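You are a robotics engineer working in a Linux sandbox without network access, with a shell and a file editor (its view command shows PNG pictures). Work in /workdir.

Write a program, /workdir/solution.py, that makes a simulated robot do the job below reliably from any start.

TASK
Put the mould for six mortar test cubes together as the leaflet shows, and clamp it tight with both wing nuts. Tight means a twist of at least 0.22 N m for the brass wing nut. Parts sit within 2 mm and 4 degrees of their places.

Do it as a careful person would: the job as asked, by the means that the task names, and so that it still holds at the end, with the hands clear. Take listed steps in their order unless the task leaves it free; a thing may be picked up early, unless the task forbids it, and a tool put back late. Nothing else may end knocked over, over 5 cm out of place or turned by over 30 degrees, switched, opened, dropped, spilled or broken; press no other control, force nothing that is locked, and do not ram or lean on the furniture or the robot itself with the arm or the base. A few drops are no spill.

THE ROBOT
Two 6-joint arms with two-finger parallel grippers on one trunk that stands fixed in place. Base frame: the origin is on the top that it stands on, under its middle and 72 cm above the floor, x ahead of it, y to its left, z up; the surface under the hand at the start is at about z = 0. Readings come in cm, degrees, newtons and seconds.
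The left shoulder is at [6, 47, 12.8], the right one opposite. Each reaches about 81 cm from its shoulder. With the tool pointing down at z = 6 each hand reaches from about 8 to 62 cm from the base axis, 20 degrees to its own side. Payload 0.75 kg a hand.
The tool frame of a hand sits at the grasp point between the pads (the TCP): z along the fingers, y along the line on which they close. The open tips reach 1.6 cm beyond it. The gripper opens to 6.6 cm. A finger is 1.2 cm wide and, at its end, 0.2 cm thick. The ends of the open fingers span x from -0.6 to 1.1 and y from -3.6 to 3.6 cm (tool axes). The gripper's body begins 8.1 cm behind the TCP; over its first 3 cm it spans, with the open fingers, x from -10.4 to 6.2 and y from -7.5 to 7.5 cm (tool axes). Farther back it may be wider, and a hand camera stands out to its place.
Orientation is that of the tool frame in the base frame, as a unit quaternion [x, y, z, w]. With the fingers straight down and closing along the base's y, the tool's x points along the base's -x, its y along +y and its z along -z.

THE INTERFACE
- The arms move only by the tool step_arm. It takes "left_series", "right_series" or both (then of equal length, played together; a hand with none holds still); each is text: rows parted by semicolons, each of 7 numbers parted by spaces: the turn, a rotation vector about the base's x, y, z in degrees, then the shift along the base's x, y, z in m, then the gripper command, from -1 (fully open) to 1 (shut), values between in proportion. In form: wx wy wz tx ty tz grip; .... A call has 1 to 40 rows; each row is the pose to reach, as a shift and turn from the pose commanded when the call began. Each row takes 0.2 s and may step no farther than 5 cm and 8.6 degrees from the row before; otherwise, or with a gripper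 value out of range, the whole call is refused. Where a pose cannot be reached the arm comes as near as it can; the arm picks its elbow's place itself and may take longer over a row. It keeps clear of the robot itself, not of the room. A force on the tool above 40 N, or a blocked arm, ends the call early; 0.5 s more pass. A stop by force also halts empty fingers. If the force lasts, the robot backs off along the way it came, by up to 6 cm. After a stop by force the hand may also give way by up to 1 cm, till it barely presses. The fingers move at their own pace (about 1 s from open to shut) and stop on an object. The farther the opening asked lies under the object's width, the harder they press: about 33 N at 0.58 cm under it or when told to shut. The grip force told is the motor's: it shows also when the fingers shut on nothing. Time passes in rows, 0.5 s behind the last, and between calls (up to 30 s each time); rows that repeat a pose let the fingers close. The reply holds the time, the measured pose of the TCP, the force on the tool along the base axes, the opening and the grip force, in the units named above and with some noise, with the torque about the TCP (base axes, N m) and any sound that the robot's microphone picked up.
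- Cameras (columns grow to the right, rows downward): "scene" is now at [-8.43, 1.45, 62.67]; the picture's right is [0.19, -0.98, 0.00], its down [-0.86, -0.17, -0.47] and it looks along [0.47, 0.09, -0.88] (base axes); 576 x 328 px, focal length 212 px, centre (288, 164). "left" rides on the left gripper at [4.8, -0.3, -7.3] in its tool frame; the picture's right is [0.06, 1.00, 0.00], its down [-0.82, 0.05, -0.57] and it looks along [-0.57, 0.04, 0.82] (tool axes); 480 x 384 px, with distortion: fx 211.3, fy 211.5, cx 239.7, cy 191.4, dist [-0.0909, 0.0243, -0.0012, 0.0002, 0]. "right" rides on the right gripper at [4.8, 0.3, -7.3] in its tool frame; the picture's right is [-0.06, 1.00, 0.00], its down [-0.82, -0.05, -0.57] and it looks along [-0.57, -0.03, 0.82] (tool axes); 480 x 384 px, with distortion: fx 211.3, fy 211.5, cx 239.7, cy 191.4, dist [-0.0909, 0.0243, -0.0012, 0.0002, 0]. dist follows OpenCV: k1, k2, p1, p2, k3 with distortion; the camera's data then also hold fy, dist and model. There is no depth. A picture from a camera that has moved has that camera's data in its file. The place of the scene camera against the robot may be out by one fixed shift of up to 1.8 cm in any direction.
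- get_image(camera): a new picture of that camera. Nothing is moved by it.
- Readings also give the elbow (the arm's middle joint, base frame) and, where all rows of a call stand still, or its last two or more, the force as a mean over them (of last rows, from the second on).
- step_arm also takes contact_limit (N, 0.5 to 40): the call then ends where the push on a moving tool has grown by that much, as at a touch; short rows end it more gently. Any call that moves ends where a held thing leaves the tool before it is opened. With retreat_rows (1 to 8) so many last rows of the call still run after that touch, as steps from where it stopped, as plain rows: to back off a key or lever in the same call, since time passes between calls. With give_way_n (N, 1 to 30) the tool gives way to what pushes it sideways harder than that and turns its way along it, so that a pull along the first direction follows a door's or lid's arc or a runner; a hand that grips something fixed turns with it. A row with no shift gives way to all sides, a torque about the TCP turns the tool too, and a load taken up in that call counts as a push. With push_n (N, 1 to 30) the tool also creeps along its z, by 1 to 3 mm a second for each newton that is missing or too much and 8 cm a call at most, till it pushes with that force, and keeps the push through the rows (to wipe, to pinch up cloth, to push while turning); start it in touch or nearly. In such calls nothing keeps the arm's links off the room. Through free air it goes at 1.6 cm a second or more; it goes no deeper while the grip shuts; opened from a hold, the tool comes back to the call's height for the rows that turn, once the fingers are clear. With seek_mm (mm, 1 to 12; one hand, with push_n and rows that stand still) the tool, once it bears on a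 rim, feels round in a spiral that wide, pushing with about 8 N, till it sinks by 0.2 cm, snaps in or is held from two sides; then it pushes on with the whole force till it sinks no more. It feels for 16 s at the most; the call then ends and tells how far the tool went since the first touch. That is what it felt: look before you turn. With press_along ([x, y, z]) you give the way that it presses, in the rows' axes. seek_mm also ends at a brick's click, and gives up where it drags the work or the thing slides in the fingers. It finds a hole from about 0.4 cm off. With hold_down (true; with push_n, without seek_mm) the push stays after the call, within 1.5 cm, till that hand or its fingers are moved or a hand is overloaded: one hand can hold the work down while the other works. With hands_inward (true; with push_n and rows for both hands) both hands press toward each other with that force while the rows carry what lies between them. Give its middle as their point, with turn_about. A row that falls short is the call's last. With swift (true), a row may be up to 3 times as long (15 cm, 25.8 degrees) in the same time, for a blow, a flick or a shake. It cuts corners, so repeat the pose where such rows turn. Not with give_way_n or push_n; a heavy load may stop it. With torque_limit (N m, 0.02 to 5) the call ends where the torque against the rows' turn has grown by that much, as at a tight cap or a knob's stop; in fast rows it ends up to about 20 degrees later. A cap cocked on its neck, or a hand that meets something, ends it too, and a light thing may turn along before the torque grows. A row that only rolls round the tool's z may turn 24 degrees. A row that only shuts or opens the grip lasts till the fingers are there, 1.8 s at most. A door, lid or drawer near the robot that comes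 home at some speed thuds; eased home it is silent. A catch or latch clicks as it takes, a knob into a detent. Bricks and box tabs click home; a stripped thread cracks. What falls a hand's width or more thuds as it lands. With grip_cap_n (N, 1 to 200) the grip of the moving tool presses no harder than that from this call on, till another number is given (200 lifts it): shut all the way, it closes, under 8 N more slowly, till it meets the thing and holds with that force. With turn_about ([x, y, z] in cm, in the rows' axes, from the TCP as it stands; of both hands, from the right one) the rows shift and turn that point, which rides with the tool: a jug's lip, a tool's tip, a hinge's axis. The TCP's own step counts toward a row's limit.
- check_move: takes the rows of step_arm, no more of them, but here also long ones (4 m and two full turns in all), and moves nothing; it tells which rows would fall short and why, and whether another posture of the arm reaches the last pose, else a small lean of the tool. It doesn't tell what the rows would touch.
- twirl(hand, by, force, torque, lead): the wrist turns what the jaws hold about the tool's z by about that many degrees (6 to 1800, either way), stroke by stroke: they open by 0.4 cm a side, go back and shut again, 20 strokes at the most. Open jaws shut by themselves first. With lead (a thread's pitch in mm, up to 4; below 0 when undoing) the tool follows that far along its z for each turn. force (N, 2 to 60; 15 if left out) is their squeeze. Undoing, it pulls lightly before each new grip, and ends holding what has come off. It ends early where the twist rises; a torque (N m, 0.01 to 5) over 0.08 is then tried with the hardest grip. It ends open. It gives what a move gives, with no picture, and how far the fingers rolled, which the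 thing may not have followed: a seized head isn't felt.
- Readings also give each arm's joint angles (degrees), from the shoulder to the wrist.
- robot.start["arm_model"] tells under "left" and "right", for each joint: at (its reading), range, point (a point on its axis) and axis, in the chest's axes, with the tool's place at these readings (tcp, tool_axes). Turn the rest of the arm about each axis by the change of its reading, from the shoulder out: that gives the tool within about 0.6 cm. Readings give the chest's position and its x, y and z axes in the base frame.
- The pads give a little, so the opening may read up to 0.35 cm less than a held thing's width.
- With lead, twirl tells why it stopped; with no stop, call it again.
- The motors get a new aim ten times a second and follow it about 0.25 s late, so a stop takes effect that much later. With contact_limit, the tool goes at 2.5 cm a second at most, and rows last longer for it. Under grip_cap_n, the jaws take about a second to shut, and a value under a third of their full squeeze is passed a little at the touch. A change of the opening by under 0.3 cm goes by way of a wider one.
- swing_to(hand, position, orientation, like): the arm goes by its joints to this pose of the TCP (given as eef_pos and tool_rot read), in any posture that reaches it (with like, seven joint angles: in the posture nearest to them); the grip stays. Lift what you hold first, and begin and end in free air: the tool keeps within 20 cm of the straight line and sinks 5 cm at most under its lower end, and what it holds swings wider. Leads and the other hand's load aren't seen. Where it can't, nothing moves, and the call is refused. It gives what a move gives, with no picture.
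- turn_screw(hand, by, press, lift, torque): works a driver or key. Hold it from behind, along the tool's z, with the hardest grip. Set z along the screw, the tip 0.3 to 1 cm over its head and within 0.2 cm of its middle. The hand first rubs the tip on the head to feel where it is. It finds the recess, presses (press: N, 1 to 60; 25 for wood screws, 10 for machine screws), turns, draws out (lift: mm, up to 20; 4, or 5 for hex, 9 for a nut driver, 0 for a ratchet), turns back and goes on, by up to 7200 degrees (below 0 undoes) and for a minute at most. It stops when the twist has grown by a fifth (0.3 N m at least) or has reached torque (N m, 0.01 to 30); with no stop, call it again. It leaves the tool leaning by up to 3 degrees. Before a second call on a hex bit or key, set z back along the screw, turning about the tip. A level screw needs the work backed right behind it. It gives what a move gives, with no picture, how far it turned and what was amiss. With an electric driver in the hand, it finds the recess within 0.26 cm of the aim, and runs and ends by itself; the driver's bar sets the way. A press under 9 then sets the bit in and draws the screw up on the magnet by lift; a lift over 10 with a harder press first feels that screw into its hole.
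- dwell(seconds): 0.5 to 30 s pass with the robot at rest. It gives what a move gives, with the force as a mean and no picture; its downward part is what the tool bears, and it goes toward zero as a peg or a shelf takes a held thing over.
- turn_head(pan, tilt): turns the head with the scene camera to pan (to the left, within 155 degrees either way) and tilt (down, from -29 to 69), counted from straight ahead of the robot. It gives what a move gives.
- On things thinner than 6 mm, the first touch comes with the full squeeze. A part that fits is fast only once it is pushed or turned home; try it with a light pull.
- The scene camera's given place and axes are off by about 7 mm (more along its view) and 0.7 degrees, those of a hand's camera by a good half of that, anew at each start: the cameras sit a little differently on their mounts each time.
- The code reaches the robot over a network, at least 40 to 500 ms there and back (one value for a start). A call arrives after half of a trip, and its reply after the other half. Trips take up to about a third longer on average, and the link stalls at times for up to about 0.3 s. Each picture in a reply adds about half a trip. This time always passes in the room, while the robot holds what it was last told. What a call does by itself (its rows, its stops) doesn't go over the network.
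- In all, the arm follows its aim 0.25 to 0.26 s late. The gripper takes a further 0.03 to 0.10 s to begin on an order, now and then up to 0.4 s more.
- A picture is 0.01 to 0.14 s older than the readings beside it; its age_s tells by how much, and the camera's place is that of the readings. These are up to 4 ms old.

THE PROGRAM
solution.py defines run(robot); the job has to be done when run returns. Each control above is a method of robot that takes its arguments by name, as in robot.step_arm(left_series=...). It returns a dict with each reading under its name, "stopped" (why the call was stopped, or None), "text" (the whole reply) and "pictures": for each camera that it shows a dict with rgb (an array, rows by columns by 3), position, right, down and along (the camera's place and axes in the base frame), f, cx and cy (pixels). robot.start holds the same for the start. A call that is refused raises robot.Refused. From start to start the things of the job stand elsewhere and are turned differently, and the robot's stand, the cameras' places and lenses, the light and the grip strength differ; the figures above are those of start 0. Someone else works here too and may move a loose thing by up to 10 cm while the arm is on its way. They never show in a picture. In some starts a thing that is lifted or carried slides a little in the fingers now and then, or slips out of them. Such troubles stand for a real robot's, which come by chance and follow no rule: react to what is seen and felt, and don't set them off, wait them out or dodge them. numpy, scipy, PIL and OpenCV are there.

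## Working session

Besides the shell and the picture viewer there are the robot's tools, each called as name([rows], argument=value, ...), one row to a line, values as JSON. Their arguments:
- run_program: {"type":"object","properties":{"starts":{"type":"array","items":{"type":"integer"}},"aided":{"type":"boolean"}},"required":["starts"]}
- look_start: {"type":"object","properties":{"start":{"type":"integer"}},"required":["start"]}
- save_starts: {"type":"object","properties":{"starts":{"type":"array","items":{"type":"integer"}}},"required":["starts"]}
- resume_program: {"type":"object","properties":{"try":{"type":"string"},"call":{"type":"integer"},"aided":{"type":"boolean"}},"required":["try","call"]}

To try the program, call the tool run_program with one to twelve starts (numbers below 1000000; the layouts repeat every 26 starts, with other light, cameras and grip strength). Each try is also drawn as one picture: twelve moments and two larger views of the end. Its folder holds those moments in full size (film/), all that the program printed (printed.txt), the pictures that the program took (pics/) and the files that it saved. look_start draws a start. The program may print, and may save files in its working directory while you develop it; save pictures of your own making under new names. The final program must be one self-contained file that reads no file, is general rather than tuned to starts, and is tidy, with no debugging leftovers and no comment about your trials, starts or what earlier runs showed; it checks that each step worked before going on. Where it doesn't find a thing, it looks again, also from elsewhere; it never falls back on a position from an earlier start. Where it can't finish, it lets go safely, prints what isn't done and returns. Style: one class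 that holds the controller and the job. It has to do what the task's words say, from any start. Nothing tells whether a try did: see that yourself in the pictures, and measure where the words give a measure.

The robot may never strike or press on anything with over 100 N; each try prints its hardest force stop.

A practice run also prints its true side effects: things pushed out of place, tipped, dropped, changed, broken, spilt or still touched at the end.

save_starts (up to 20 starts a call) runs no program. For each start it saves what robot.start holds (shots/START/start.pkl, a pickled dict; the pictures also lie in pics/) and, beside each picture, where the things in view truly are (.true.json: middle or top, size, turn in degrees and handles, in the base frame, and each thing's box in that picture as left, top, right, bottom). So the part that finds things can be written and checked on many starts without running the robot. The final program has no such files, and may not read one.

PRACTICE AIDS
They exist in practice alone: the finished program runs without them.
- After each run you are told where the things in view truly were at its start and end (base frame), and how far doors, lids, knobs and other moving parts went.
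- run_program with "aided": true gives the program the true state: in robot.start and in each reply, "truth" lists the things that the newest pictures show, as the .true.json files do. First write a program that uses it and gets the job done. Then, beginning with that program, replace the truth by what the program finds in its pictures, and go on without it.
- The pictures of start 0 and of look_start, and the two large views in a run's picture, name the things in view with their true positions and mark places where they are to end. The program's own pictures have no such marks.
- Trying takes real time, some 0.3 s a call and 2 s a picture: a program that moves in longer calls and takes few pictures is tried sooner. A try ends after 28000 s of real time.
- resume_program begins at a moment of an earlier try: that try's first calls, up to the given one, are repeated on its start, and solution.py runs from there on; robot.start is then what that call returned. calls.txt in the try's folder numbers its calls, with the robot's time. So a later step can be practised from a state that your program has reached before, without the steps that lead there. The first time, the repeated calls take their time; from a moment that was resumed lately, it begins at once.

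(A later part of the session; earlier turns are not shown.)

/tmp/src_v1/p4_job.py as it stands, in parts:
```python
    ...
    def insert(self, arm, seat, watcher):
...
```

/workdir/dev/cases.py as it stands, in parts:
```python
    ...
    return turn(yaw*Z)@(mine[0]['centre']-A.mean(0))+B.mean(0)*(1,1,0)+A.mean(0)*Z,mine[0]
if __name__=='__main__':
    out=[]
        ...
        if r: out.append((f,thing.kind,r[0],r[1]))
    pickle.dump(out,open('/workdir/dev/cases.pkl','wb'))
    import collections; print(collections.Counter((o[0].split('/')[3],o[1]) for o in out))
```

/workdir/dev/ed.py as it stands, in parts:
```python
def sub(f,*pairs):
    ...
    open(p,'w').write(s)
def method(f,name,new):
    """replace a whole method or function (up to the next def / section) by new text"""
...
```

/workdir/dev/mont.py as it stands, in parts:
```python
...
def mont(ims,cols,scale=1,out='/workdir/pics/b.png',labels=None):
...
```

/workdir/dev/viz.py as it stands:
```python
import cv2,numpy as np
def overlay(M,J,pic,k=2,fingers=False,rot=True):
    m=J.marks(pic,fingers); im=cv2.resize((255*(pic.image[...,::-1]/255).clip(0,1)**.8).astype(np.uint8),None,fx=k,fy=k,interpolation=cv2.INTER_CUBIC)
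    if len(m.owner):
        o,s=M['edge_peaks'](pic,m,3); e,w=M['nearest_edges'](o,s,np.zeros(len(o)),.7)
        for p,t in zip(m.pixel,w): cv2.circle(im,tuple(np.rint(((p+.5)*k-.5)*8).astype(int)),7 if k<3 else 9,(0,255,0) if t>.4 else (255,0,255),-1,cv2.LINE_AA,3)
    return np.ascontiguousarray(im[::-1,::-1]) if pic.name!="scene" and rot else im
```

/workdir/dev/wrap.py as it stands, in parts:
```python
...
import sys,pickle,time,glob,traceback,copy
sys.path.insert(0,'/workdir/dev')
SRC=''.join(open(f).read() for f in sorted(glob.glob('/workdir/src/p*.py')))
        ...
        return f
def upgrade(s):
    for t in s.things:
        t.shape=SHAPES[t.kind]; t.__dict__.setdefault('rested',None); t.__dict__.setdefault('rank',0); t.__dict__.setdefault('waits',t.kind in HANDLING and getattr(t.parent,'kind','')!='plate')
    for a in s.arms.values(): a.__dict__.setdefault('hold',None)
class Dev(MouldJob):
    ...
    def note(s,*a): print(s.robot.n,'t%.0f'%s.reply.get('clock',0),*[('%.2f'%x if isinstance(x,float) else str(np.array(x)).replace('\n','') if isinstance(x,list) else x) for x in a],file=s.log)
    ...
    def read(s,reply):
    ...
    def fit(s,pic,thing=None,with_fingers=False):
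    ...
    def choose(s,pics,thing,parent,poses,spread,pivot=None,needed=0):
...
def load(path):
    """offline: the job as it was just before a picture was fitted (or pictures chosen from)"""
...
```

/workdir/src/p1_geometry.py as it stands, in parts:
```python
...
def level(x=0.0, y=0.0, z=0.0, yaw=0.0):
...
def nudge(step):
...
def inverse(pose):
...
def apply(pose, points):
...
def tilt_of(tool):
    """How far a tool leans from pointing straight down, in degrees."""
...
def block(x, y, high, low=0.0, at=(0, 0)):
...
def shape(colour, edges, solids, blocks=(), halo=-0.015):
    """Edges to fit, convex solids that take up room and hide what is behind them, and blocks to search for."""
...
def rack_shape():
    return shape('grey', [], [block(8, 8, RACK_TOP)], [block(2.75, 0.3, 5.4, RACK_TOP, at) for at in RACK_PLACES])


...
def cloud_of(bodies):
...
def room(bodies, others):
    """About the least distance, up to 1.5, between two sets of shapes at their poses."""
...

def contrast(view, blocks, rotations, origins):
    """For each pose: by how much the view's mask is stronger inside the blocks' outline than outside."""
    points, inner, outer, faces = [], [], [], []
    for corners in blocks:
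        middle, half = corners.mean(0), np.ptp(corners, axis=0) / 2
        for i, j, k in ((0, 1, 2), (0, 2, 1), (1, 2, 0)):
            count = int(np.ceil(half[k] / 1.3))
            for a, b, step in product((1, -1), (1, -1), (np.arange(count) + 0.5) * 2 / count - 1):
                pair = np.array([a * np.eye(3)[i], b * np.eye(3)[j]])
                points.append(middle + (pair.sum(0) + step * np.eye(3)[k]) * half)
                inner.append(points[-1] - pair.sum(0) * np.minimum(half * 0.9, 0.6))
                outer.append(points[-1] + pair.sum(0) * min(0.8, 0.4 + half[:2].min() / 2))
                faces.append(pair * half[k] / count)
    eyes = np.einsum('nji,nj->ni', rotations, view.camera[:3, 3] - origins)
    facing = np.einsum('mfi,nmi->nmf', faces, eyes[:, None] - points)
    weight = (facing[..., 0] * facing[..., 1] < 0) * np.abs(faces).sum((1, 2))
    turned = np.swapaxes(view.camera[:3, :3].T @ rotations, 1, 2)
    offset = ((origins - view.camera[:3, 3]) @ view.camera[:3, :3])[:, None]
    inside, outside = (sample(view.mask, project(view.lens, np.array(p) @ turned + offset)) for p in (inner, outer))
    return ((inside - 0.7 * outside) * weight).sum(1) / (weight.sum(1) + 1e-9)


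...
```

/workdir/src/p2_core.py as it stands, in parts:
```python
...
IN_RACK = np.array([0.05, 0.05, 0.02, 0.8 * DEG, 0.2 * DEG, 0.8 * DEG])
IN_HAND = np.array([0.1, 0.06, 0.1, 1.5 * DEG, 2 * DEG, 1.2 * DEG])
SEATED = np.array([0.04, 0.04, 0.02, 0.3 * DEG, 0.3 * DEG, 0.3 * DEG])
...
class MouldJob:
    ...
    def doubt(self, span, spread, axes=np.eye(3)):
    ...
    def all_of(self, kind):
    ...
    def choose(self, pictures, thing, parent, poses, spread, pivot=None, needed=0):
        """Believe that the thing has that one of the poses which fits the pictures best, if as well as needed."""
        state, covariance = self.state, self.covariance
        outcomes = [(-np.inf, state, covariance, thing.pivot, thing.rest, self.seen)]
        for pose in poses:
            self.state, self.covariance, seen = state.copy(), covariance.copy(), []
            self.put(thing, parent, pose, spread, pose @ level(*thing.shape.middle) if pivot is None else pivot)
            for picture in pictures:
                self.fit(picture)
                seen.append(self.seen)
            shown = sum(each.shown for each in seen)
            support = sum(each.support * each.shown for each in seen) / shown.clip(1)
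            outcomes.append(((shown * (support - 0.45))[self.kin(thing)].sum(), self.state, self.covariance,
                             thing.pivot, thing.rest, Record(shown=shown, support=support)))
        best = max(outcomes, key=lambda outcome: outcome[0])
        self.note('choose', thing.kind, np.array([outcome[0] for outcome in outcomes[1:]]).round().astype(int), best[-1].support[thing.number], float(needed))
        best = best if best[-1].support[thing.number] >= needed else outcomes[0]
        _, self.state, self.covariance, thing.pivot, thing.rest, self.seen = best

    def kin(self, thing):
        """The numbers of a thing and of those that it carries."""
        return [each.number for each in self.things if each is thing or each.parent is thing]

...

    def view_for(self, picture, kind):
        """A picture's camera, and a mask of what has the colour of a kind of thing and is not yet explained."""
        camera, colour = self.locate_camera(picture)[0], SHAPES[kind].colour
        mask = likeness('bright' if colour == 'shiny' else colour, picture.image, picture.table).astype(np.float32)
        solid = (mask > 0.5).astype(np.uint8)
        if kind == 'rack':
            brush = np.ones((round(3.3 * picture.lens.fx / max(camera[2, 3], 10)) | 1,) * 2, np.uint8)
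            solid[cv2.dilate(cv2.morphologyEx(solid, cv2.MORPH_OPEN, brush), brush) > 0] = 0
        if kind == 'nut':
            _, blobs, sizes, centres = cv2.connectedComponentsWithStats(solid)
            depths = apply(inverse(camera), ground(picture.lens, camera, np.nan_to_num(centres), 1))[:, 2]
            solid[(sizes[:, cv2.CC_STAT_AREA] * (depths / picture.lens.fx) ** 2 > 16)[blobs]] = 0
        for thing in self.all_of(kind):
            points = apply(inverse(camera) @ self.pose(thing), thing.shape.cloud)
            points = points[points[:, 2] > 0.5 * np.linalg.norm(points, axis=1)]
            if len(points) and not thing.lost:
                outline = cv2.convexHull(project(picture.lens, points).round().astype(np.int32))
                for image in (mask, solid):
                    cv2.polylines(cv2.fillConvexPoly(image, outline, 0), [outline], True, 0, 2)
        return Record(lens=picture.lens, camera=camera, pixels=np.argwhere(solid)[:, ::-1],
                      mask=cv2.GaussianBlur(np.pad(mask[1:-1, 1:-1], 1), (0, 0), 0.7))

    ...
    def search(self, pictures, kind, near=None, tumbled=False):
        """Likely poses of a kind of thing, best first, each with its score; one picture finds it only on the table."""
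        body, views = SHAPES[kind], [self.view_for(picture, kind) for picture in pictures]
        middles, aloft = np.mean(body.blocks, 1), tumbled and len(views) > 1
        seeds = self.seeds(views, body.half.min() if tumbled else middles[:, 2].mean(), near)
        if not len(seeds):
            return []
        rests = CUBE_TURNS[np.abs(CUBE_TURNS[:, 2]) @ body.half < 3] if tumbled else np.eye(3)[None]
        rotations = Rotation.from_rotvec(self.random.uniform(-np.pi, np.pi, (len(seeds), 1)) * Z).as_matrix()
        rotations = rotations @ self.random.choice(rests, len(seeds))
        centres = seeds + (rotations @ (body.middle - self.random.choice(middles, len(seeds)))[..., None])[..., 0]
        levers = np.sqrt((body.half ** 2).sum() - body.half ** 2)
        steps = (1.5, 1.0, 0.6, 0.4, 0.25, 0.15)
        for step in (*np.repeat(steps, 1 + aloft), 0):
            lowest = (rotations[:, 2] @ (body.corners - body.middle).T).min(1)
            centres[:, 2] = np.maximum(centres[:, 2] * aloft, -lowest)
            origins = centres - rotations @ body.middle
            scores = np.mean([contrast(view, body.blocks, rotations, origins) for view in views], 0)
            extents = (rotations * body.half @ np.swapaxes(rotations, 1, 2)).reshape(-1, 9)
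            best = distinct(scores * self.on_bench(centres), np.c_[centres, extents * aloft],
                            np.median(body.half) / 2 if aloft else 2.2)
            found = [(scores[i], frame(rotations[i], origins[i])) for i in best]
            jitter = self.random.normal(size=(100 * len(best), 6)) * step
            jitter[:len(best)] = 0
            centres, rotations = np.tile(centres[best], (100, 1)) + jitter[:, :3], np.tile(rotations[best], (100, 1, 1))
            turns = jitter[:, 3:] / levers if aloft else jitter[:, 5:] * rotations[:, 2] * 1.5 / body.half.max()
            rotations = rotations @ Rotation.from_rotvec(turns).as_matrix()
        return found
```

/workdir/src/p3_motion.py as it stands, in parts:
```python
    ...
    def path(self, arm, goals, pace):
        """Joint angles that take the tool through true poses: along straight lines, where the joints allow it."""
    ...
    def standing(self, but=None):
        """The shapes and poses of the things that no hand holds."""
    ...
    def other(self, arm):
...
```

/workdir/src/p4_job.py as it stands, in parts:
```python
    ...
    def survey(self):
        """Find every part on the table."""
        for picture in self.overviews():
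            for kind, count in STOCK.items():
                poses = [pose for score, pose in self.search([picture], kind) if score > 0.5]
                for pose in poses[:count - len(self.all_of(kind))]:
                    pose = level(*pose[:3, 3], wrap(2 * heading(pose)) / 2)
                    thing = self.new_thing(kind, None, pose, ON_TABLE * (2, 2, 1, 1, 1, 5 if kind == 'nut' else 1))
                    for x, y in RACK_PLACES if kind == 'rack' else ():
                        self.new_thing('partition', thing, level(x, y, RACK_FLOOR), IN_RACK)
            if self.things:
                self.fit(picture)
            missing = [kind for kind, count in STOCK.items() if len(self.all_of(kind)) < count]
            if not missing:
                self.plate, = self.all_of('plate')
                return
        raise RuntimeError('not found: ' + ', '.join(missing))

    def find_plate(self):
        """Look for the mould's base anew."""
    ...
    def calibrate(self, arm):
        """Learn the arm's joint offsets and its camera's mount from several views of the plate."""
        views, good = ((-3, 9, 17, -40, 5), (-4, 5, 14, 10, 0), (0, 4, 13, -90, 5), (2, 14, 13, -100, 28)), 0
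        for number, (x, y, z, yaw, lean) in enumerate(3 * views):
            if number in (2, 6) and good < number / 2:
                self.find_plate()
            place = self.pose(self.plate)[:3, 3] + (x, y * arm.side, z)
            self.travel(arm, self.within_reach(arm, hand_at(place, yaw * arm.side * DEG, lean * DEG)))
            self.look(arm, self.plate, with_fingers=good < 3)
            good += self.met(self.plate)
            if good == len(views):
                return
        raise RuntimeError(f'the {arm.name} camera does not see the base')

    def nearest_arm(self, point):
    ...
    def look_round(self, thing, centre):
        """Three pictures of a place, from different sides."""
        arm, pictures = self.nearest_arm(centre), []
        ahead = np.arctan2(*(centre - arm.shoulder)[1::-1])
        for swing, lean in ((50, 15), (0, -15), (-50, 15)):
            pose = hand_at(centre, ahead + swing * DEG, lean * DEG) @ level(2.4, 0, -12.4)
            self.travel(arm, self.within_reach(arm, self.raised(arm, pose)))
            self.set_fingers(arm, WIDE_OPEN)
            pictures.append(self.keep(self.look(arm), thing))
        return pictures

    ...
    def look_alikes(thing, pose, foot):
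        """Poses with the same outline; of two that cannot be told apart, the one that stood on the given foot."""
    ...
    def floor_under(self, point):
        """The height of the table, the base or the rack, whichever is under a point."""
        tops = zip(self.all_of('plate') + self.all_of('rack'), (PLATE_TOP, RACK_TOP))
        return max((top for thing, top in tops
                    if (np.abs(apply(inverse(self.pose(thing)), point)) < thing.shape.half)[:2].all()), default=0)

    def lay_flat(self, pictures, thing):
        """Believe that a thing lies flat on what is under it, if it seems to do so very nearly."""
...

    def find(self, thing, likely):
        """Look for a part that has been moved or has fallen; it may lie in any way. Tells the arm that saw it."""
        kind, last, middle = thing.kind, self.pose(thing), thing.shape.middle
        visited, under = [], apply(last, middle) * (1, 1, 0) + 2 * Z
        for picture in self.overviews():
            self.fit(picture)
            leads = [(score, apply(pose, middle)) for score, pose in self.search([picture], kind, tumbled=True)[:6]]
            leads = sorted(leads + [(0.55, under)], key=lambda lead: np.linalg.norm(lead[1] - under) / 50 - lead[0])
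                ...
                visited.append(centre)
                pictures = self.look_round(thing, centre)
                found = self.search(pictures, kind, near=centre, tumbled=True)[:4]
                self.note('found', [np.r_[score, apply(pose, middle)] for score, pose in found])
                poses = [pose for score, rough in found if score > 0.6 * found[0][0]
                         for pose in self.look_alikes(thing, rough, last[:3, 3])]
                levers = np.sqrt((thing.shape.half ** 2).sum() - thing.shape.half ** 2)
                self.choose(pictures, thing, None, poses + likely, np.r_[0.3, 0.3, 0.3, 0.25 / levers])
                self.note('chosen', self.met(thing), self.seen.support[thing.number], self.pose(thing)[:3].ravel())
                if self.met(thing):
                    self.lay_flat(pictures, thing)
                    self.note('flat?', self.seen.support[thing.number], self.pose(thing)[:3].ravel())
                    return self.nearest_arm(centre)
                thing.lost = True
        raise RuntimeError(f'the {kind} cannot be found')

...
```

View /workdir/pics/b.png

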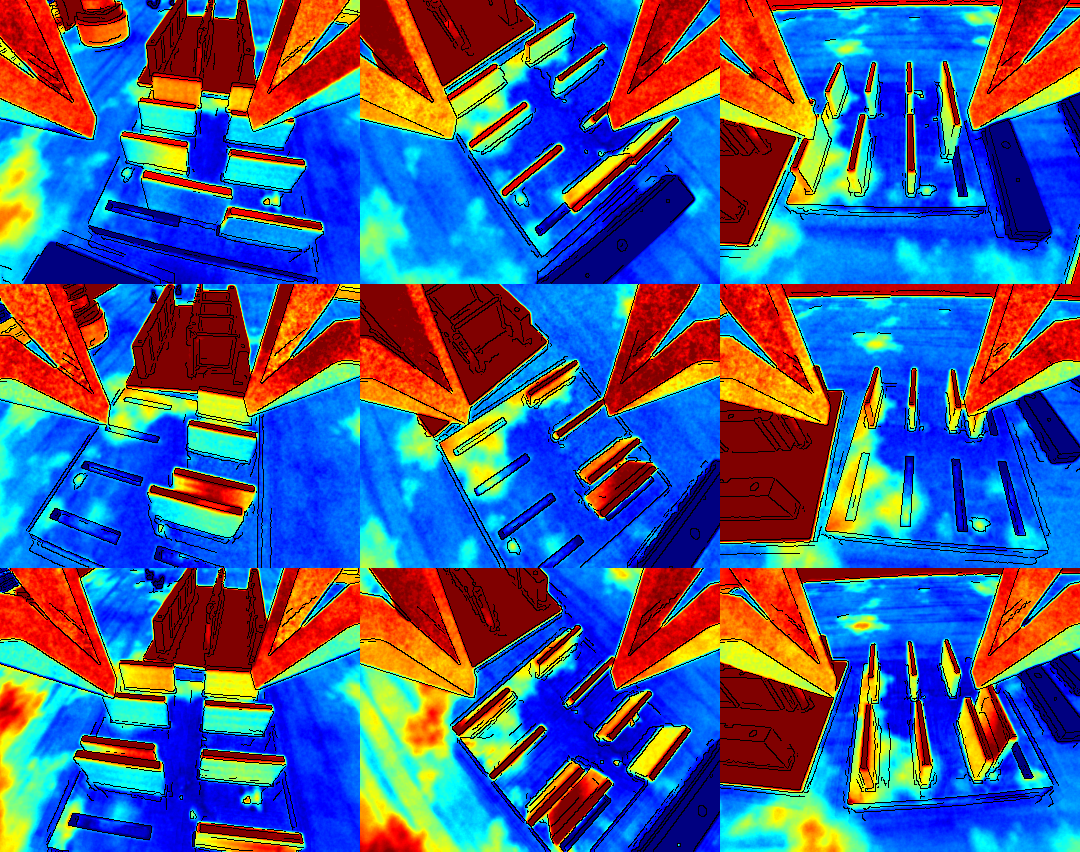

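```bash
cd /workdir; rm -rf dev/src_v6; cp -r src dev/src_v6; cat dev/ed.py | head -30; grep -n "def standing" -A8 src/p3_motion.py; cat > /tmp/e.py <<'E'
from ed import *
sub('p1','''    return shape('grey', [], [block(8, 8, RACK_TOP)], [block(2.75, 0.3, 5.4, RACK_TOP, at) for at in RACK_PLACES])''',
'''    """A board with slots, known by the partitions that stand in it."""
    solids = [box((-8, a, 0), (8, b, RACK_TOP)) for a, b in ((-8, -6.6), (-6, -2.4), (-1.8, 1.8), (2.4, 6), (6.6, 8))]
    solids += [box((a, -8, 0), (b, 8, RACK_TOP)) for a, b in ((-8, -7.05), (-1.55, 1.55), (7.05, 8))]
    return shape('grey', [], solids, [block(2.75, 0.3, 5.4, RACK_TOP, at) for at in RACK_PLACES])''')
sub('p2','''    def view_for(self, picture, kind):''','''    def view_for(self, picture, kind, tops_only):''',
'''            points = apply(inverse(camera) @ self.pose(thing), thing.shape.cloud)
''','''            points = apply(self.pose(thing), thing.shape.cloud)
            points = apply(inverse(camera), points[points[:, 2] > points[:, 2].max() - 0.2] if tops_only else points)
''',
'''        """Likely poses of a kind of thing, best first, each with its score; one picture finds it only on the table."""
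        body, views = SHAPES[kind], [self.view_for(picture, kind) for picture in pictures]
        middles, aloft = np.mean(body.blocks, 1), tumbled and len(views) > 1
''','''        """Likely poses of a kind of thing, best first, each with its score; one picture finds it only on the table.

        A standing partition is known by its top alone, since its sides mirror the table.
        """
        body, tops_only = SHAPES[kind], kind == 'partition' and not tumbled
        views = [self.view_for(picture, kind, tops_only) for picture in pictures]
        blocks = [block(2.75, 0.3, 5, 4.85)] if tops_only else body.blocks
        middles, aloft = np.mean(blocks, 1), len(views) > 1
''',
'contrast(view, body.blocks, rotations, origins)','contrast(view, blocks, rotations, origins)',
'''            turns = jitter[:, 3:] / levers if aloft else jitter[:, 5:] * rotations[:, 2] * 1.5 / body.half.max()
            rotations = rotations @ Rotation.from_rotvec(turns).as_matrix()
''','''            yaws, turns = jitter[:, 5:] * rotations[:, 2] * 1.5 / body.half.max(), jitter[:, 3:] / levers
            rotations = rotations @ Rotation.from_rotvec(turns if aloft and tumbled else yaws).as_matrix()
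''',
'''            outcomes.append(((shown * (support - 0.45))''','''            support = support * (parent is not None or self.has_room(thing))
            outcomes.append(((shown * (support - 0.45))''',
'''    def kin(self, thing):''','''    def has_room(self, thing):
        """Whether a thing can be where it is believed to be, without lying in the table or in other things."""
        body = [(thing.shape, self.pose(thing))]
        return min(cloud_of(body)[:, 2].min(), room(body, self.standing(but=thing))) > -0.42

    def kin(self, thing):''')
sub('p4','''                pictures = self.look_round(thing, centre)
                found = self.search(pictures, kind, near=centre, tumbled=True)[:4]
                self.note('found', [np.r_[score, apply(pose, middle)] for score, pose in found])
                poses = [pose for score, rough in found if score > 0.6 * found[0][0]
                         for pose in self.look_alikes(thing, rough, last[:3, 3])]
                levers = np.sqrt((thing.shape.half ** 2).sum() - thing.shape.half ** 2)
                self.choose(pictures, thing, None, poses + likely, np.r_[0.3, 0.3, 0.3, 0.25 / levers])
                self.note('chosen', self.met(thing), self.seen.support[thing.number], self.pose(thing)[:3].ravel())
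                if self.met(thing):
                    self.lay_flat(pictures, thing)
                    self.note('flat?', self.seen.support[thing.number], self.pose(thing)[:3].ravel())
                    return self.nearest_arm(centre)
                thing.lost = True
''','''                if self.make_out(self.look_round(thing, centre), thing, centre, last, likely):
                    return self.nearest_arm(centre)
''',
'''    def find(self, thing, likely):''','''    def make_out(self, pictures, thing, centre, last, likely):
        """Whether the pictures of a place show a lost part, in a likely pose or in any other."""
        poses, half = list(likely), thing.shape.half
        for tumbled, count in ((True, 4), (False, 2)):
            found = self.search(pictures, thing.kind, centre, tumbled)[:count]
            self.note('found', [np.r_[score, apply(pose, thing.shape.middle)] for score, pose in found])
            poses += [pose for score, rough in found if score > 0.6 * found[0][0]
                      for pose in self.look_alikes(thing, rough, last[:3, 3])]
        self.choose(pictures, thing, None, poses, np.r_[0.3, 0.3, 0.3, 0.25 / np.sqrt(half @ half - half ** 2)])
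        self.note('chosen', self.met(thing), self.seen.support[thing.number], self.pose(thing)[:3].ravel())
        if self.met(thing):
            self.lay_flat(pictures, thing)
            self.note('flat?', self.seen.support[thing.number], self.pose(thing)[:3].ravel())
            return True
        thing.lost = True
        return False

    def find(self, thing, likely):''',
'''        ahead = np.arctan2(*(centre - arm.shoulder)[1::-1])
''','''        ahead = np.arctan2(*(centre - arm.shoulder)[1::-1]) + self.random.uniform(-12, 12) * DEG
        lasting = self.things[-1].span.stop
        self.state, self.covariance = self.state[:lasting], self.covariance[:lasting, :lasting]
''')
E
PYTHONPATH=dev python3 /tmp/e.py
cat > dev/evalfind.py <<'E'
import sys; sys.path.insert(0,'/workdir/dev')
from wrap import *
from multiprocessing import Pool
C=pickle.load(open('/workdir/dev/cases.pkl','rb'))
def one(c):
    f,kind,centre,tr=c
    J,pics,thing,(parent,poses,spread)=load(f); notes=[]; J.note=lambda *a:notes.append(a); t0=time.process_time()
    P=inverse(J.pose(J.plate))
    likely=([] if thing.rested is None else [thing.rested])+[p for p in poses if abs((P@p)[2,2]-1)<1e-5 and abs(abs((P@p)[0,0])-1)<1e-3 and np.abs((P@p)[:2,3]).max()<12]
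    last=thing.rested if thing.rested is not None else J.pose(thing)
    ok=J.make_out(pics,thing,np.mean([p.told[:3,3] for p in pics],0),last,likely)
    e=np.linalg.norm(apply(J.pose(thing),thing.shape.middle)-centre)
    near=[min([np.linalg.norm(x[1:]-centre) for x in n[1]]+[99]) for n in notes if n[0]=='found']
    d=np.linalg.norm(np.mean([p.told[:2,3] for p in pics],0)-centre[:2])
    return '%s:%s %s ok%d e%.2f s%.2f tilt%d z%.1f near%s d%.0f %.0fs'%(f.split('/')[3].replace('start',''),f[-9:-5],kind[:4],ok,e,J.seen.support[thing.number],tr['tilt'],tr['centre'][2],np.round(near,1).tolist(),d,time.process_time()-t0),ok,e
if __name__=='__main__':
    sel=[c for c in C if any(k in c[0]+c[1] for k in sys.argv[1].split(','))]
    R=Pool(2).map(one,sel,1); open('/tmp/evalfind.txt','w').write('\n'.join(r[0] for r in R))
    for r in R:
        if r[2]>.25 or not r[1]: print(r[0])
    print(sum(r[1] and r[2]<=.25 for r in R),'of',len(R))
E
time python3 dev/evalfind.py partition
```

```text
def sub(f,*pairs):
    p='/workdir/src/'+f; import glob; p=glob.glob(p+'*')[0]; s=open(p).read()
    for a,b in zip(pairs[::2],pairs[1::2]):
        assert s.count(a)==1,(s.count(a),a); s=s.replace(a,b)
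    open(p,'w').write(s)
def method(f,name,new):
    """replace a whole method or function (up to the next def / section) by new text"""
    import glob,re; p=glob.glob('/workdir/src/'+f+'*')[0]; s=open(p).read()
    m=re.search(r'^( *)(@staticmethod\n *)?def '+name+r'\(',s,re.M); ind=m.group(1)
    n=re.compile(r'^ {0,%d}(@|def |# ---|class |[A-Z_]+.* = )'%len(ind),re.M).search(s,m.end())
    open(p,'w').write(s[:m.start()]+(new.strip('\n')+('\n\n' if ind else '\n\n\n') if new else '')+(s[n.start():] if n else ''))
159:    def standing(self, but=None):
160-        """The shapes and poses of the things that no hand holds."""
161-        return [(thing.shape, self.pose(thing)) for thing in self.things
162-                if thing is not but and not thing.lost and not hasattr(thing.parent, 'joints')]
163-
164-    def way(self, arm, goal):
165-        """Poses that lead to a goal over the top of everything; large turns are made in the open."""
166-        start = self.pose(arm)
167-        stops = [self.within_reach(arm, self.raised(arm, pose)) for pose in (start, goal)]
027_37:0153 part ok1 e0.35 s0.75 tilt0 z4.1 near[0.4, 0.7] d6 4s
027_38:0209 part ok1 e0.37 s0.76 tilt68 z1.1 near[0.8, 2.9] d0 4s
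028_14:0340 part ok1 e0.27 s0.53 tilt90 z6.3 near[0.9, 3.1] d7 4s
028_19:0155 part ok0 e27.04 s0.38 tilt54 z3.2 near[0.4, 2.8] d2 4s
028_19:0203 part ok1 e0.50 s0.84 tilt9 z2.9 near[1.0, 0.6] d5 4s
028_20:0161 part ok1 e1.42 s0.72 tilt0 z2.9 near[0.7, 0.3] d6 4s
028_31:0241 part ok1 e0.29 s0.85 tilt0 z2.9 near[0.7, 0.4] d6 5s
030_209:0193 part ok1 e4.42 s0.84 tilt54 z3.2 near[0.4, 4.5] d8 4s
030_211:0347 part ok1 e0.40 s0.81 tilt0 z2.9 near[0.9, 0.3] d6 5s
030_211:0423 part ok1 e0.26 s0.84 tilt114 z1.2 near[0.5, 16.4] d6 6s
030_215:0181 part ok1 e0.33 s0.71 tilt0 z4.1 near[11.9, 0.4] d10 5s
030_218:0158 part ok1 e2.99 s0.67 tilt0 z2.9 near[0.7, 0.3] d6 4s
030_218:0258 part ok1 e0.54 s0.71 tilt9 z2.9 near[1.2, 0.4] d6 5s
030_222:0480 part ok1 e0.31 s0.79 tilt0 z2.9 near[13.3, 0.1] d7 5s
030_225:0441 part ok1 e0.56 s0.77 tilt90 z1.9 near[0.3, 0.9] d6 5s
030_232:0377 part ok1 e1.71 s0.67 tilt9 z2.9 near[0.7, 0.3] d6 4s
44 of 60
real	2m21.308s
user	4m30.296s
sys	0m2.332s
```

```bash
cd /workdir; cat > dev/dbgfind.py <<'E'
import sys; sys.path.insert(0,'/workdir/dev')
from wrap import *
from mont import mont
C=pickle.load(open('/workdir/dev/cases.pkl','rb')); ims=[]
for a in sys.argv[1:]:
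    r,n=a.split(':'); f,kind,centre,tr=[c for c in C if r.replace('_','_start')+'/' in c[0] and n+'c' in c[0]][0]
    J,pics,thing,(parent,poses,spread)=load(f); J.note=lambda *a:None
    rows=[]; hr=J.has_room; put=J.put; fit=J.fit; cur=[]
    def p2(t,par,pose,*k): cur.clear(); cur.append(np.linalg.norm(apply(pose,t.shape.middle)-centre)); put(t,par,pose,*k)
    def f2(p): fit(p); cur.append((J.seen.support[thing.number],J.seen.shown[thing.number]))
    def h2(t):
        b=[(t.shape,J.pose(t))]; m=sum(n*(s-.45) for s,n in cur[1:])
        rows.append((m,'m%.0f e0 %.1f e %.2f low %.2f room %.2f up %s '%(m,cur[0],np.linalg.norm(apply(J.pose(t),t.shape.middle)-centre),cloud_of(b)[:,2].min(),room(b,J.standing(but=t)),J.pose(t)[2,:3])+' '.join('%.0f/%d'%(100*s,n) for s,n in cur[1:]))); return hr(t)
    J.has_room,J.put,J.fit=h2,p2,f2
    J.make_out(pics,thing,np.mean([p.told[:3,3] for p in pics],0),thing.rested if thing.rested is not None else J.pose(thing),[] if thing.rested is None else [thing.rested])
    print(a,centre,J.pose(J.things[1])[:3,3]); [print(' ',x[1]) for x in sorted(rows)[::-1][:4]]
    for p in pics: ims.append(overlay(globals(),J,p,2)[200:768,130:830])
mont(ims,3,.5)
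E
python3 dev/dbgfind.py 028_19:0155 028_20:0161 030_209:0193 030_218:0158 030_232:0377
```

```text
028_19:0155 [ 18.20 -19.77   3.20] [ 23.60 -19.94  -0.01]
  m34 e0 2.8 e 1.91 low -0.04 room -0.50 up [ 0.98 -0.17 -0.00] 86/19 88/37 70/42
  m33 e0 3.2 e 2.40 low -0.25 room -0.45 up [ 0.99  0.14 -0.06] 81/32 76/36 71/40
  m33 e0 3.2 e 2.71 low 0.23 room -0.61 up [-1.00  0.02  0.02] 70/30 82/44 67/41
  m29 e0 2.8 e 2.49 low 0.50 room -0.54 up [ 0.04 -0.01  1.00] 81/22 75/26 79/40Traceback (most recent call last):
  File "/workdir/dev/dbgfind.py", line 17, in <module>
    for p in pics: ims.append(overlay(globals(),J,p,2)[200:768,130:830])
                              ~~~~~~~^^^^^^^^^^^^^^^^^
  File "/workdir/dev/viz.py", line 3, in overlay
    m=J.marks(pic,fingers); im=cv2.resize((255*(pic.image[...,::-1]/255).clip(0,1)**.8).astype(np.uint8),None,fx=k,fy=k,interpolation=cv2.INTER_CUBIC)
  File "built.py", line 789, in marks
AttributeError: 'types.SimpleNamespace' object has no attribute 'owner'
```

```bash
cd /workdir; sed -i 's/    for p in pics: ims/    thing.lost=False\n    for p in pics: ims/' dev/dbgfind.py; sed -i 's/sorted(rows)\[::-1\]\[:4\]/sorted(rows)[::-1][:3]+sorted(rows,key=lambda x:float(x[1].split()[2]))[:3]/' dev/dbgfind.py; python3 dev/dbgfind.py 028_19:0155 028_20:0161 030_209:0193 030_218:0158 030_232:0377 | sed 's/\([ [-]\)0\./\1./g; s/  */ /g'
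```

```text
028_19:0155 [ 18.20 -19.77 3.20] [ 23.60 -19.94 -.01]
 m34 e0 2.8 e 1.91 low -.04 room -.50 up [ .98 -.17 -.00] 86/19 88/37 70/42
 m33 e0 3.2 e 2.40 low -.25 room -.45 up [ .99 .14 -.06] 81/32 76/36 71/40
 m33 e0 3.2 e 2.71 low .23 room -.61 up [-1.00 .02 .02] 70/30 82/44 67/41
 m-38 e0 .4 e .58 low .47 room -.80 up [-.34 .52 .79] 8/57 0/48 53/57
 m-17 e0 .4 e .79 low .63 room -.79 up [.74 .56 .37] 33/59 7/57 62/71
 m-4 e0 .4 e .74 low .21 room -.80 up [ .43 -.52 .74] 46/52 42/52 39/43
028_20:0161 [ 18.91 -31.42 2.90] [ 23.21 -25.13 -.00]
 m43 e0 1.2 e .21 low .27 room -.23 up [1.00 .04 .01] 82/39 88/36 82/36
 m38 e0 .7 e .11 low .31 room -.12 up [.02 .00 1.00] 88/43 89/20 86/25
 m37 e0 .3 e .14 low .18 room -.25 up [-1.00 -.04 -.01] 65/46 84/36 84/36
 m30 e0 .3 e .22 low -.02 room -.33 up [-1.00 -.07 -.01] 58/43 81/35 84/29
 m33 e0 .3 e .05 low .32 room -.15 up [-.02 -.03 1.00] 84/32 77/24 80/37
 m37 e0 .3 e .14 low .18 room -.25 up [-1.00 -.04 -.01] 65/46 84/36 84/36
030_209:0193 [ 23.52 -28.63 3.20] [ 24.08 -24.60 -.00]
 m33 e0 .9 e .66 low 1.02 room -.39 up [.82 .55 .14] 61/51 67/67 62/59
 m28 e0 4.5 e 4.39 low .24 room -.33 up [-.02 .10 .99] 88/21 82/18 85/30
 m25 e0 5.6 e 5.20 low -.17 room -.42 up [.97 .23 .01] 89/24 71/32 71/25
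 m-7 e0 .4 e .36 low -.09 room -.78 up [ .51 -.06 .86] 53/39 19/43 46/47
 m-6 e0 .4 e .29 low -.22 room -.78 up [-.88 -.08 .47] 47/38 18/34 49/53
 m-17 e0 .4 e .43 low -.40 room -.79 up [-.57 .13 .81] 48/40 21/42 29/53
030_218:0158 [ 24.10 -31.48 2.90] [ 28.32 -25.22 .00]
 m40 e0 3.6 e 3.45 low 3.40 room 1.48 up [-.97 .25 .03] 73/73 67/60 64/35
 m39 e0 1.3 e .86 low .59 room -.69 up [.99 .15 .01] 80/50 85/37 63/37
 m38 e0 1.3 e .15 low .48 room -.23 up [ .01 -.04 1.00] 86/31 88/38 82/24
 m32 e0 .2 e .11 low .33 room -.23 up [ .00 -.05 1.00] 88/32 90/20 82/24
 m32 e0 .3 e .13 low .30 room -.22 up [ .00 -.05 1.00] 88/32 90/20 82/24
 m24 e0 .3 e .19 low .02 room -.33 up [-1.00 -.06 .01] 58/43 79/32 67/34
030_232:0377 [23.31 -9.33 2.90] [ 27.52 -15.41 -.00]
 m34 e0 1.5 e 1.71 low 1.32 room .10 up [-.79 -.57 .24] 78/39 66/59 61/55
 m29 e0 .3 e .09 low .31 room -.23 up [-.01 -.14 .99] 84/29 84/23 76/28
 m27 e0 .3 e .13 low .33 room -.21 up [.02 .16 .99] 79/27 87/20 84/25
 m24 e0 .3 e .09 low .36 room -.24 up [.00 .17 .99] 77/26 81/20 77/25
 m29 e0 .3 e .09 low .31 room -.23 up [-.01 -.14 .99] 84/29 84/23 76/28
 m24 e0 .3 e .42 low .03 room -.76 up [-1.00 -.02 .00] 69/40 78/35 52/38
```

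View /workdir/pics/b.png

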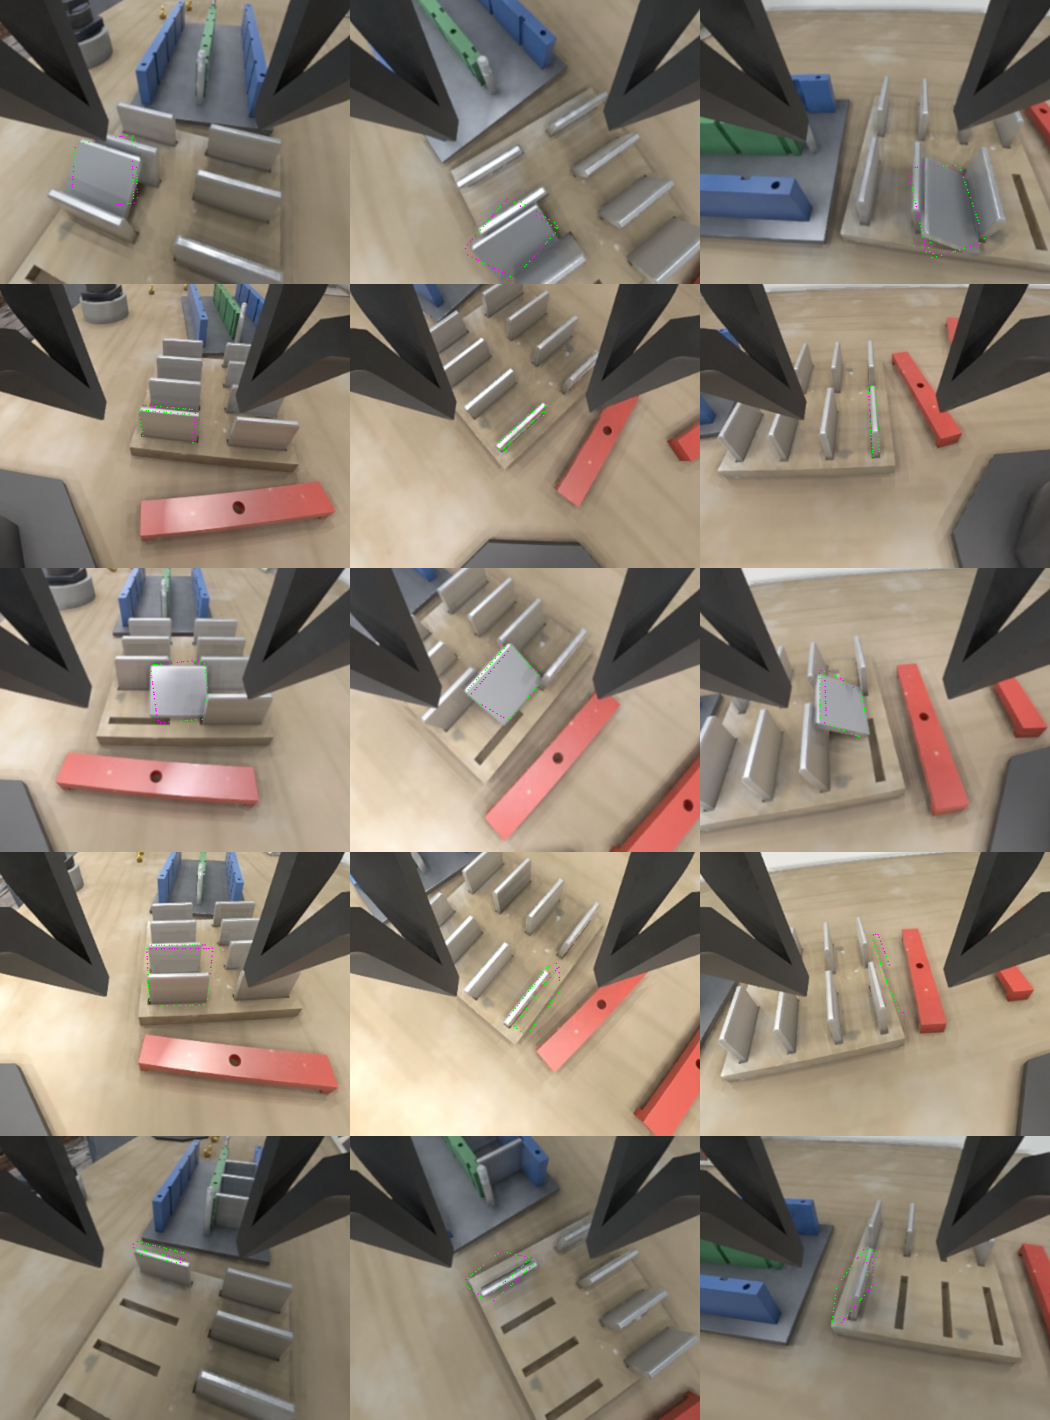

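```bash
cd /workdir; cat > /tmp/e.py <<'E'
from ed import *
method('p1','room','''
def clearance(points, bodies):
    """About the least distance, up to 1.5, from points to shapes at their poses; below zero inside them."""
    least = 1.5
    for body, pose in bodies:
        local = apply(inverse(pose), points)
        local = local[(np.abs(local - body.middle) < body.half + least).all(1)]
        heights = np.tensordot(local, body.planes[..., :3], (1, 2)) + body.planes[..., 3]
        least = heights.max(-1).min(initial=least)
    return least


def room(bodies, others):
    return min(clearance(cloud_of(others), bodies), clearance(cloud_of(bodies), others))
''')
method('p2','has_room','''
    def can_rest(self, thing):
        """Whether a thing can lie where it is believed to be: on the table or on other things, and in none of them."""
        body, pose, others = thing.shape, self.pose(thing), self.standing(but=thing)
        core = apply(pose, body.cloud - (body.cloud - body.middle).clip(-0.3, 0.3))
        return (min(core[:, 2].min(), clearance(core, others)) > -0.12
                and min(core[:, 2].min() - 0.3, room([(body, pose)], others)) < 0.5)
''')
sub('p2','''            support = support * (parent is not None or self.has_room(thing))
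            outcomes.append(((shown * (support - 0.45))[self.kin(thing)].sum(), self.state, self.covariance,
                             thing.pivot, thing.rest, Record(shown=shown, support=support)))
''','''            merit = (shown * (support - 0.45))[self.kin(thing)].sum()
            if thing.kind == 'partition' and parent is None:
                support = support * self.can_rest(thing)
                merit = (support[thing.number] - 0.45) * np.sqrt(shown[thing.number])
            outcomes.append((merit, self.state, self.covariance, thing.pivot, thing.rest,
                             Record(shown=shown, support=support)))
''')
sub('p4','''        self.choose(pictures, thing, None, poses, np.r_[0.3, 0.3, 0.3, 0.25 / np.sqrt(half @ half - half ** 2)])
        self.note('chosen', self.met(thing), self.seen.support[thing.number], self.pose(thing)[:3].ravel())
''','''        spread = np.r_[0.3, 0.3, 0.3, 0.25 / np.sqrt(half @ half - half ** 2)]
        for _ in range(3):
            self.choose(pictures, thing, None, poses, spread)
            self.note('chosen', self.met(thing), self.seen.support[thing.number], self.pose(thing)[:3].ravel())
            if not 0.35 < self.seen.support[thing.number] < 0.76:
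                break
            steps = self.random.normal(size=(16, 6)) * spread * np.linspace(0, 3, 16)[:, None]
            poses = [self.pose(thing) @ level(*middle) @ nudge(step) @ level(*-middle) for step in steps]
''','''        poses, half = list(likely), thing.shape.half
''','''        poses, middle, half = list(likely), thing.shape.middle, thing.shape.half
''')
E
PYTHONPATH=dev python3 /tmp/e.py; sed -i 's/has_room/can_rest/g' dev/dbgfind.py; python3 dev/evalfind.py partition
```

```text
027_37:0153 part ok1 e0.27 s0.84 tilt0 z4.1 near[0.4, 0.7] d6 4s
027_38:0209 part ok1 e0.37 s0.76 tilt68 z1.1 near[0.8, 2.9] d0 5s
028_19:0155 part ok0 e26.91 s0.40 tilt54 z3.2 near[0.4, 2.8] d2 7s
028_19:0191 part ok1 e1.80 s0.79 tilt38 z3.7 near[6.4, 2.1] d2 5s
028_19:0203 part ok1 e0.50 s0.84 tilt9 z2.9 near[1.0, 0.6] d5 4s
028_31:0241 part ok1 e0.29 s0.85 tilt0 z2.9 near[0.7, 0.4] d6 5s
030_209:0193 part ok1 e4.42 s0.84 tilt54 z3.2 near[0.4, 4.5] d8 4s
030_211:0347 part ok1 e0.40 s0.81 tilt0 z2.9 near[0.9, 0.3] d6 4s
030_211:0423 part ok1 e0.26 s0.84 tilt114 z1.2 near[0.5, 16.4] d6 5s
030_215:0181 part ok1 e0.33 s0.71 tilt0 z4.1 near[11.9, 0.4] d10 4s
030_222:0480 part ok1 e0.31 s0.79 tilt0 z2.9 near[13.3, 0.1] d7 5s
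49 of 60
```

```bash
cd /workdir; sed -i "s/'m%.0f e0/'m%.1f e0/; s/m=sum(n\*(s-.45) for s,n in cur\[1:\])/m=sum(n*(s-.45) for s,n in cur[1:])\/np.sqrt(1e-9+sum(n for s,n in cur[1:]))-10*(not hr(t))/; s/\[::-1\]\[:3\]+sorted(rows,key=lambda x:float(x\[1\].split()\[2\]))\[:3\]/[::-1][:2]+sorted(rows,key=lambda x:float(x[1].split()[2]))[:2]/" dev/dbgfind.py; python3 dev/dbgfind.py 028_19:0191 030_209:0193 028_19:0203| sed 's/\([ [-]\)0\./\1./g; s/  */ /g'
```

```text
028_19:0191 [ 19.00 -19.06 3.70] [ 23.70 -19.94 -.00]
 m3.5 e0 2.1 e 1.78 low .06 room -.35 up [-1.00 -.01 -.03] 85/34 70/44 81/34
 m-5.0 e0 .7 e .17 low 1.78 room -.30 up [ .03 -.65 .76] 83/105 68/62 78/71
 m-5.0 e0 .7 e .17 low 1.78 room -.30 up [ .03 -.65 .76] 83/105 68/62 78/71
 m-6.7 e0 2.1 e 1.70 low .21 room -.30 up [.01 .15 .99] 84/23 65/28 83/48
030_209:0193 [ 23.52 -28.63 3.20] [ 24.08 -24.60 -.00]
 m3.3 e0 4.5 e 4.39 low .24 room -.33 up [-.02 .10 .99] 88/21 82/18 85/30
 m2.7 e0 4.5 e 4.34 low .22 room -.38 up [ .02 -.11 .99] 74/22 69/21 88/26
 m-10.6 e0 .4 e .36 low -.09 room -.78 up [ .51 -.06 .86] 53/39 19/43 46/47
 m-10.6 e0 .4 e .29 low -.22 room -.78 up [-.88 -.08 .47] 47/38 18/34 49/53
028_19:0203 [ 19.42 -22.40 2.90] [ 23.69 -19.97 -.00]
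 m3.6 e0 .9 e .50 low -.14 room -.27 up [-.03 -.09 1.00] 87/27 82/22 84/37
 m3.6 e0 .6 e .16 low .21 room -.14 up [-.01 -.12 .99] 87/29 87/22 86/25
 m3.6 e0 .6 e .19 low .19 room -.14 up [.01 .13 .99] 86/30 87/23 86/23
 m3.1 e0 .6 e .58 low -.43 room -.29 up [-1.00 -.04 -.02] 70/43 79/34 76/32
```

View /workdir/pics/b.png

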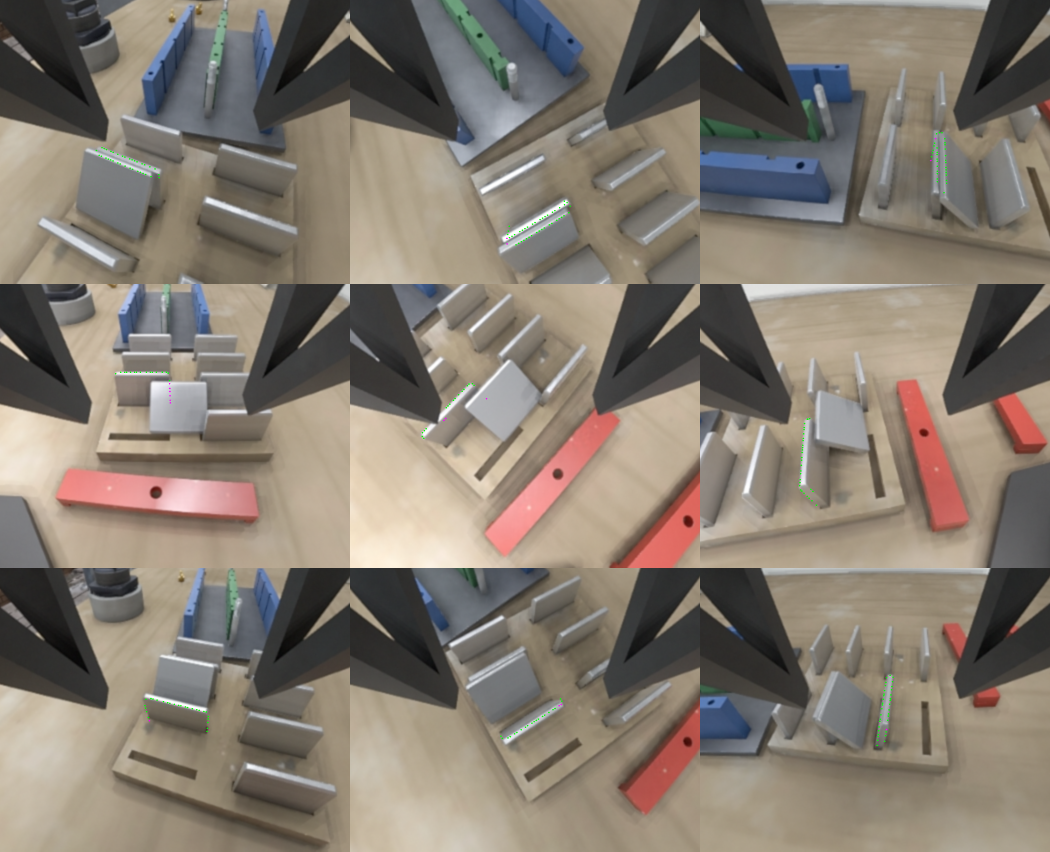

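```bash
cd /workdir; cat > /tmp/e.py <<'E'
from ed import *
method('p2','can_rest','''
    def can_rest(self, thing):
        """Whether a thing can be where it is believed to be: on something, in nothing, and not in a twin's place."""
        body, pose, others = thing.shape, self.pose(thing), self.standing(but=thing)
        core = apply(pose, body.cloud - (body.cloud - body.middle).clip(-0.3, 0.3))
        twins = [apply(place, body.middle) for other, place in others if other is body]
        return (min(core[:, 2].min(), clearance(core, [each for each in others if each[0] is not body])) > -0.12
                and min(core[:, 2].min() - 0.3, room([(body, pose)], others)) < 0.5
                and all(np.linalg.norm(twin - apply(pose, body.middle)) > 0.6 for twin in twins))
''')
sub('p4','''            self.find_plate()
            rested = []''','''            self.find_plate()
            for other in self.all_of('partition') if thing.kind == 'partition' else ():
                self.doubt(other.span, KNOCKED * (other.parent is self.rack))
            rested = []''',
'''                self.plate, = self.all_of('plate')
''','''                self.plate, self.rack = self.all_of('plate') + self.all_of('rack')
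''',
'''        tops = zip(self.all_of('plate') + self.all_of('rack'), (PLATE_TOP, RACK_TOP))
        return max((top for thing, top in tops
''','''        return max((top for thing, top in ((self.plate, PLATE_TOP), (self.rack, RACK_TOP))
''')
sub('p2','''IN_HAND =''','''KNOCKED = np.array([0.05, 0.08, 0, 6 * DEG, 0, 1 * DEG])
IN_HAND =''')
E
PYTHONPATH=dev python3 /tmp/e.py; sed -i "s/^def upgrade(s):/def upgrade(s):\n    s.rack=s.things[1]/" dev/wrap.py
python3 - <<'E'
for f in ('evalfind','dbgfind'):
    p=f'/workdir/dev/{f}.py'; s=open(p).read()
    a='    P=inverse' if f=='evalfind' else '    rows=[]'
    s=s.replace(a,'''    for o in J.all_of('partition') if kind=='partition' else (): J.doubt(o.span,KNOCKED*(o.parent is J.rack))
    thing.lost=True
    for p in pics: p.subject=None; J.fit(p); p.subject=thing.number
'''+a,1)
    if f=='evalfind':
        s=s.replace("    return '%s","""    from cases import true_centre
    T=[x['centre'] for x in J.truth if x['name']=='mould partition']; off=centre-tr['centre']; 
    nb=[(round(tilt_of(J.pose(o)@DOWN)),min((np.linalg.norm(apply(J.pose(o),o.shape.middle)-x['centre']-off),x['tilt']) for x in J.truth if 'tilt' in x)[1]) for o in J.all_of('partition') if o.parent is J.rack and not o.lost]
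    if any(max(n)>2 for n in nb): print(f[14:],[n for n in nb if max(n)>2])
    return '%s""")
    open(p,'w').write(s)
E
python3 dev/evalfind.py partition
```

```text
028_start19/ov/0155c.pkl [(3, 3), (6, 9)]
028_start19/ov/0203c.pkl [(8, 9)]
028_start31/ov/0241c.pkl [(5, 0)]
029_start117/ov/0236c.pkl [(8, 9)]
030_start209/ov/0193c.pkl [(6, 9), (5, 9)]
030_start209/ov/0313c.pkl [(9, 9)]
030_start211/ov/0510c.pkl [(5, 0)]
030_start225/ov/0155c.pkl [(3, 0)]
030_start225/ov/0315c.pkl [(8, 9)]
030_start227/ov/0231c.pkl [(3, 0)]
027_37:0153 part ok1 e0.47 s0.71 tilt0 z4.1 near[0.9, 0.6] d6 6s
028_31:0241 part ok1 e0.50 s0.85 tilt0 z2.9 near[0.8, 0.3] d6 5s
030_209:0193 part ok1 e0.55 s0.70 tilt54 z3.2 near[0.6, 1.6] d8 8s
030_211:0347 part ok1 e0.50 s0.84 tilt0 z2.9 near[0.8, 0.3] d6 5s
030_211:0423 part ok1 e0.29 s0.85 tilt114 z1.2 near[0.3, 16.7] d6 6s
030_225:0281 part ok1 e0.52 s0.77 tilt9 z2.9 near[1.1, 0.5] d6 4s
030_225:0441 part ok1 e0.45 s0.77 tilt90 z1.9 near[0.4, 0.9] d6 10s
53 of 60
```

```bash
cd /workdir; cat > /tmp/e.py <<'E'
from ed import *
sub('p1','''    return shape('grey', [], solids, [block(2.75''','''    solids += [block(8, 8, RACK_FLOOR)]
    return shape('grey', [], solids, [block(2.75''')
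E
PYTHONPATH=dev python3 /tmp/e.py; python3 dev/evalfind.py partition,nut,wall,yoke
```

```text
027_37:0153 part ok1 e0.47 s0.71 tilt0 z4.1 near[0.9, 0.6] d6 6s
028_30:0638 nut ok1 e0.36 s0.88 tilt0 z8.1 near[0.6, 0.4] d7 8s
030_209:0193 part ok1 e0.55 s0.70 tilt54 z3.2 near[0.6, 1.6] d8 9s
030_211:0347 part ok1 e0.31 s0.83 tilt0 z2.9 near[0.8, 0.3] d6 5s
030_211:0423 part ok1 e0.29 s0.85 tilt114 z1.2 near[0.3, 16.7] d6 6s
030_225:0281 part ok1 e0.52 s0.77 tilt9 z2.9 near[1.1, 0.5] d6 4s
030_225:0441 part ok1 e0.45 s0.77 tilt90 z1.9 near[0.4, 0.9] d6 10s
92 of 99
```

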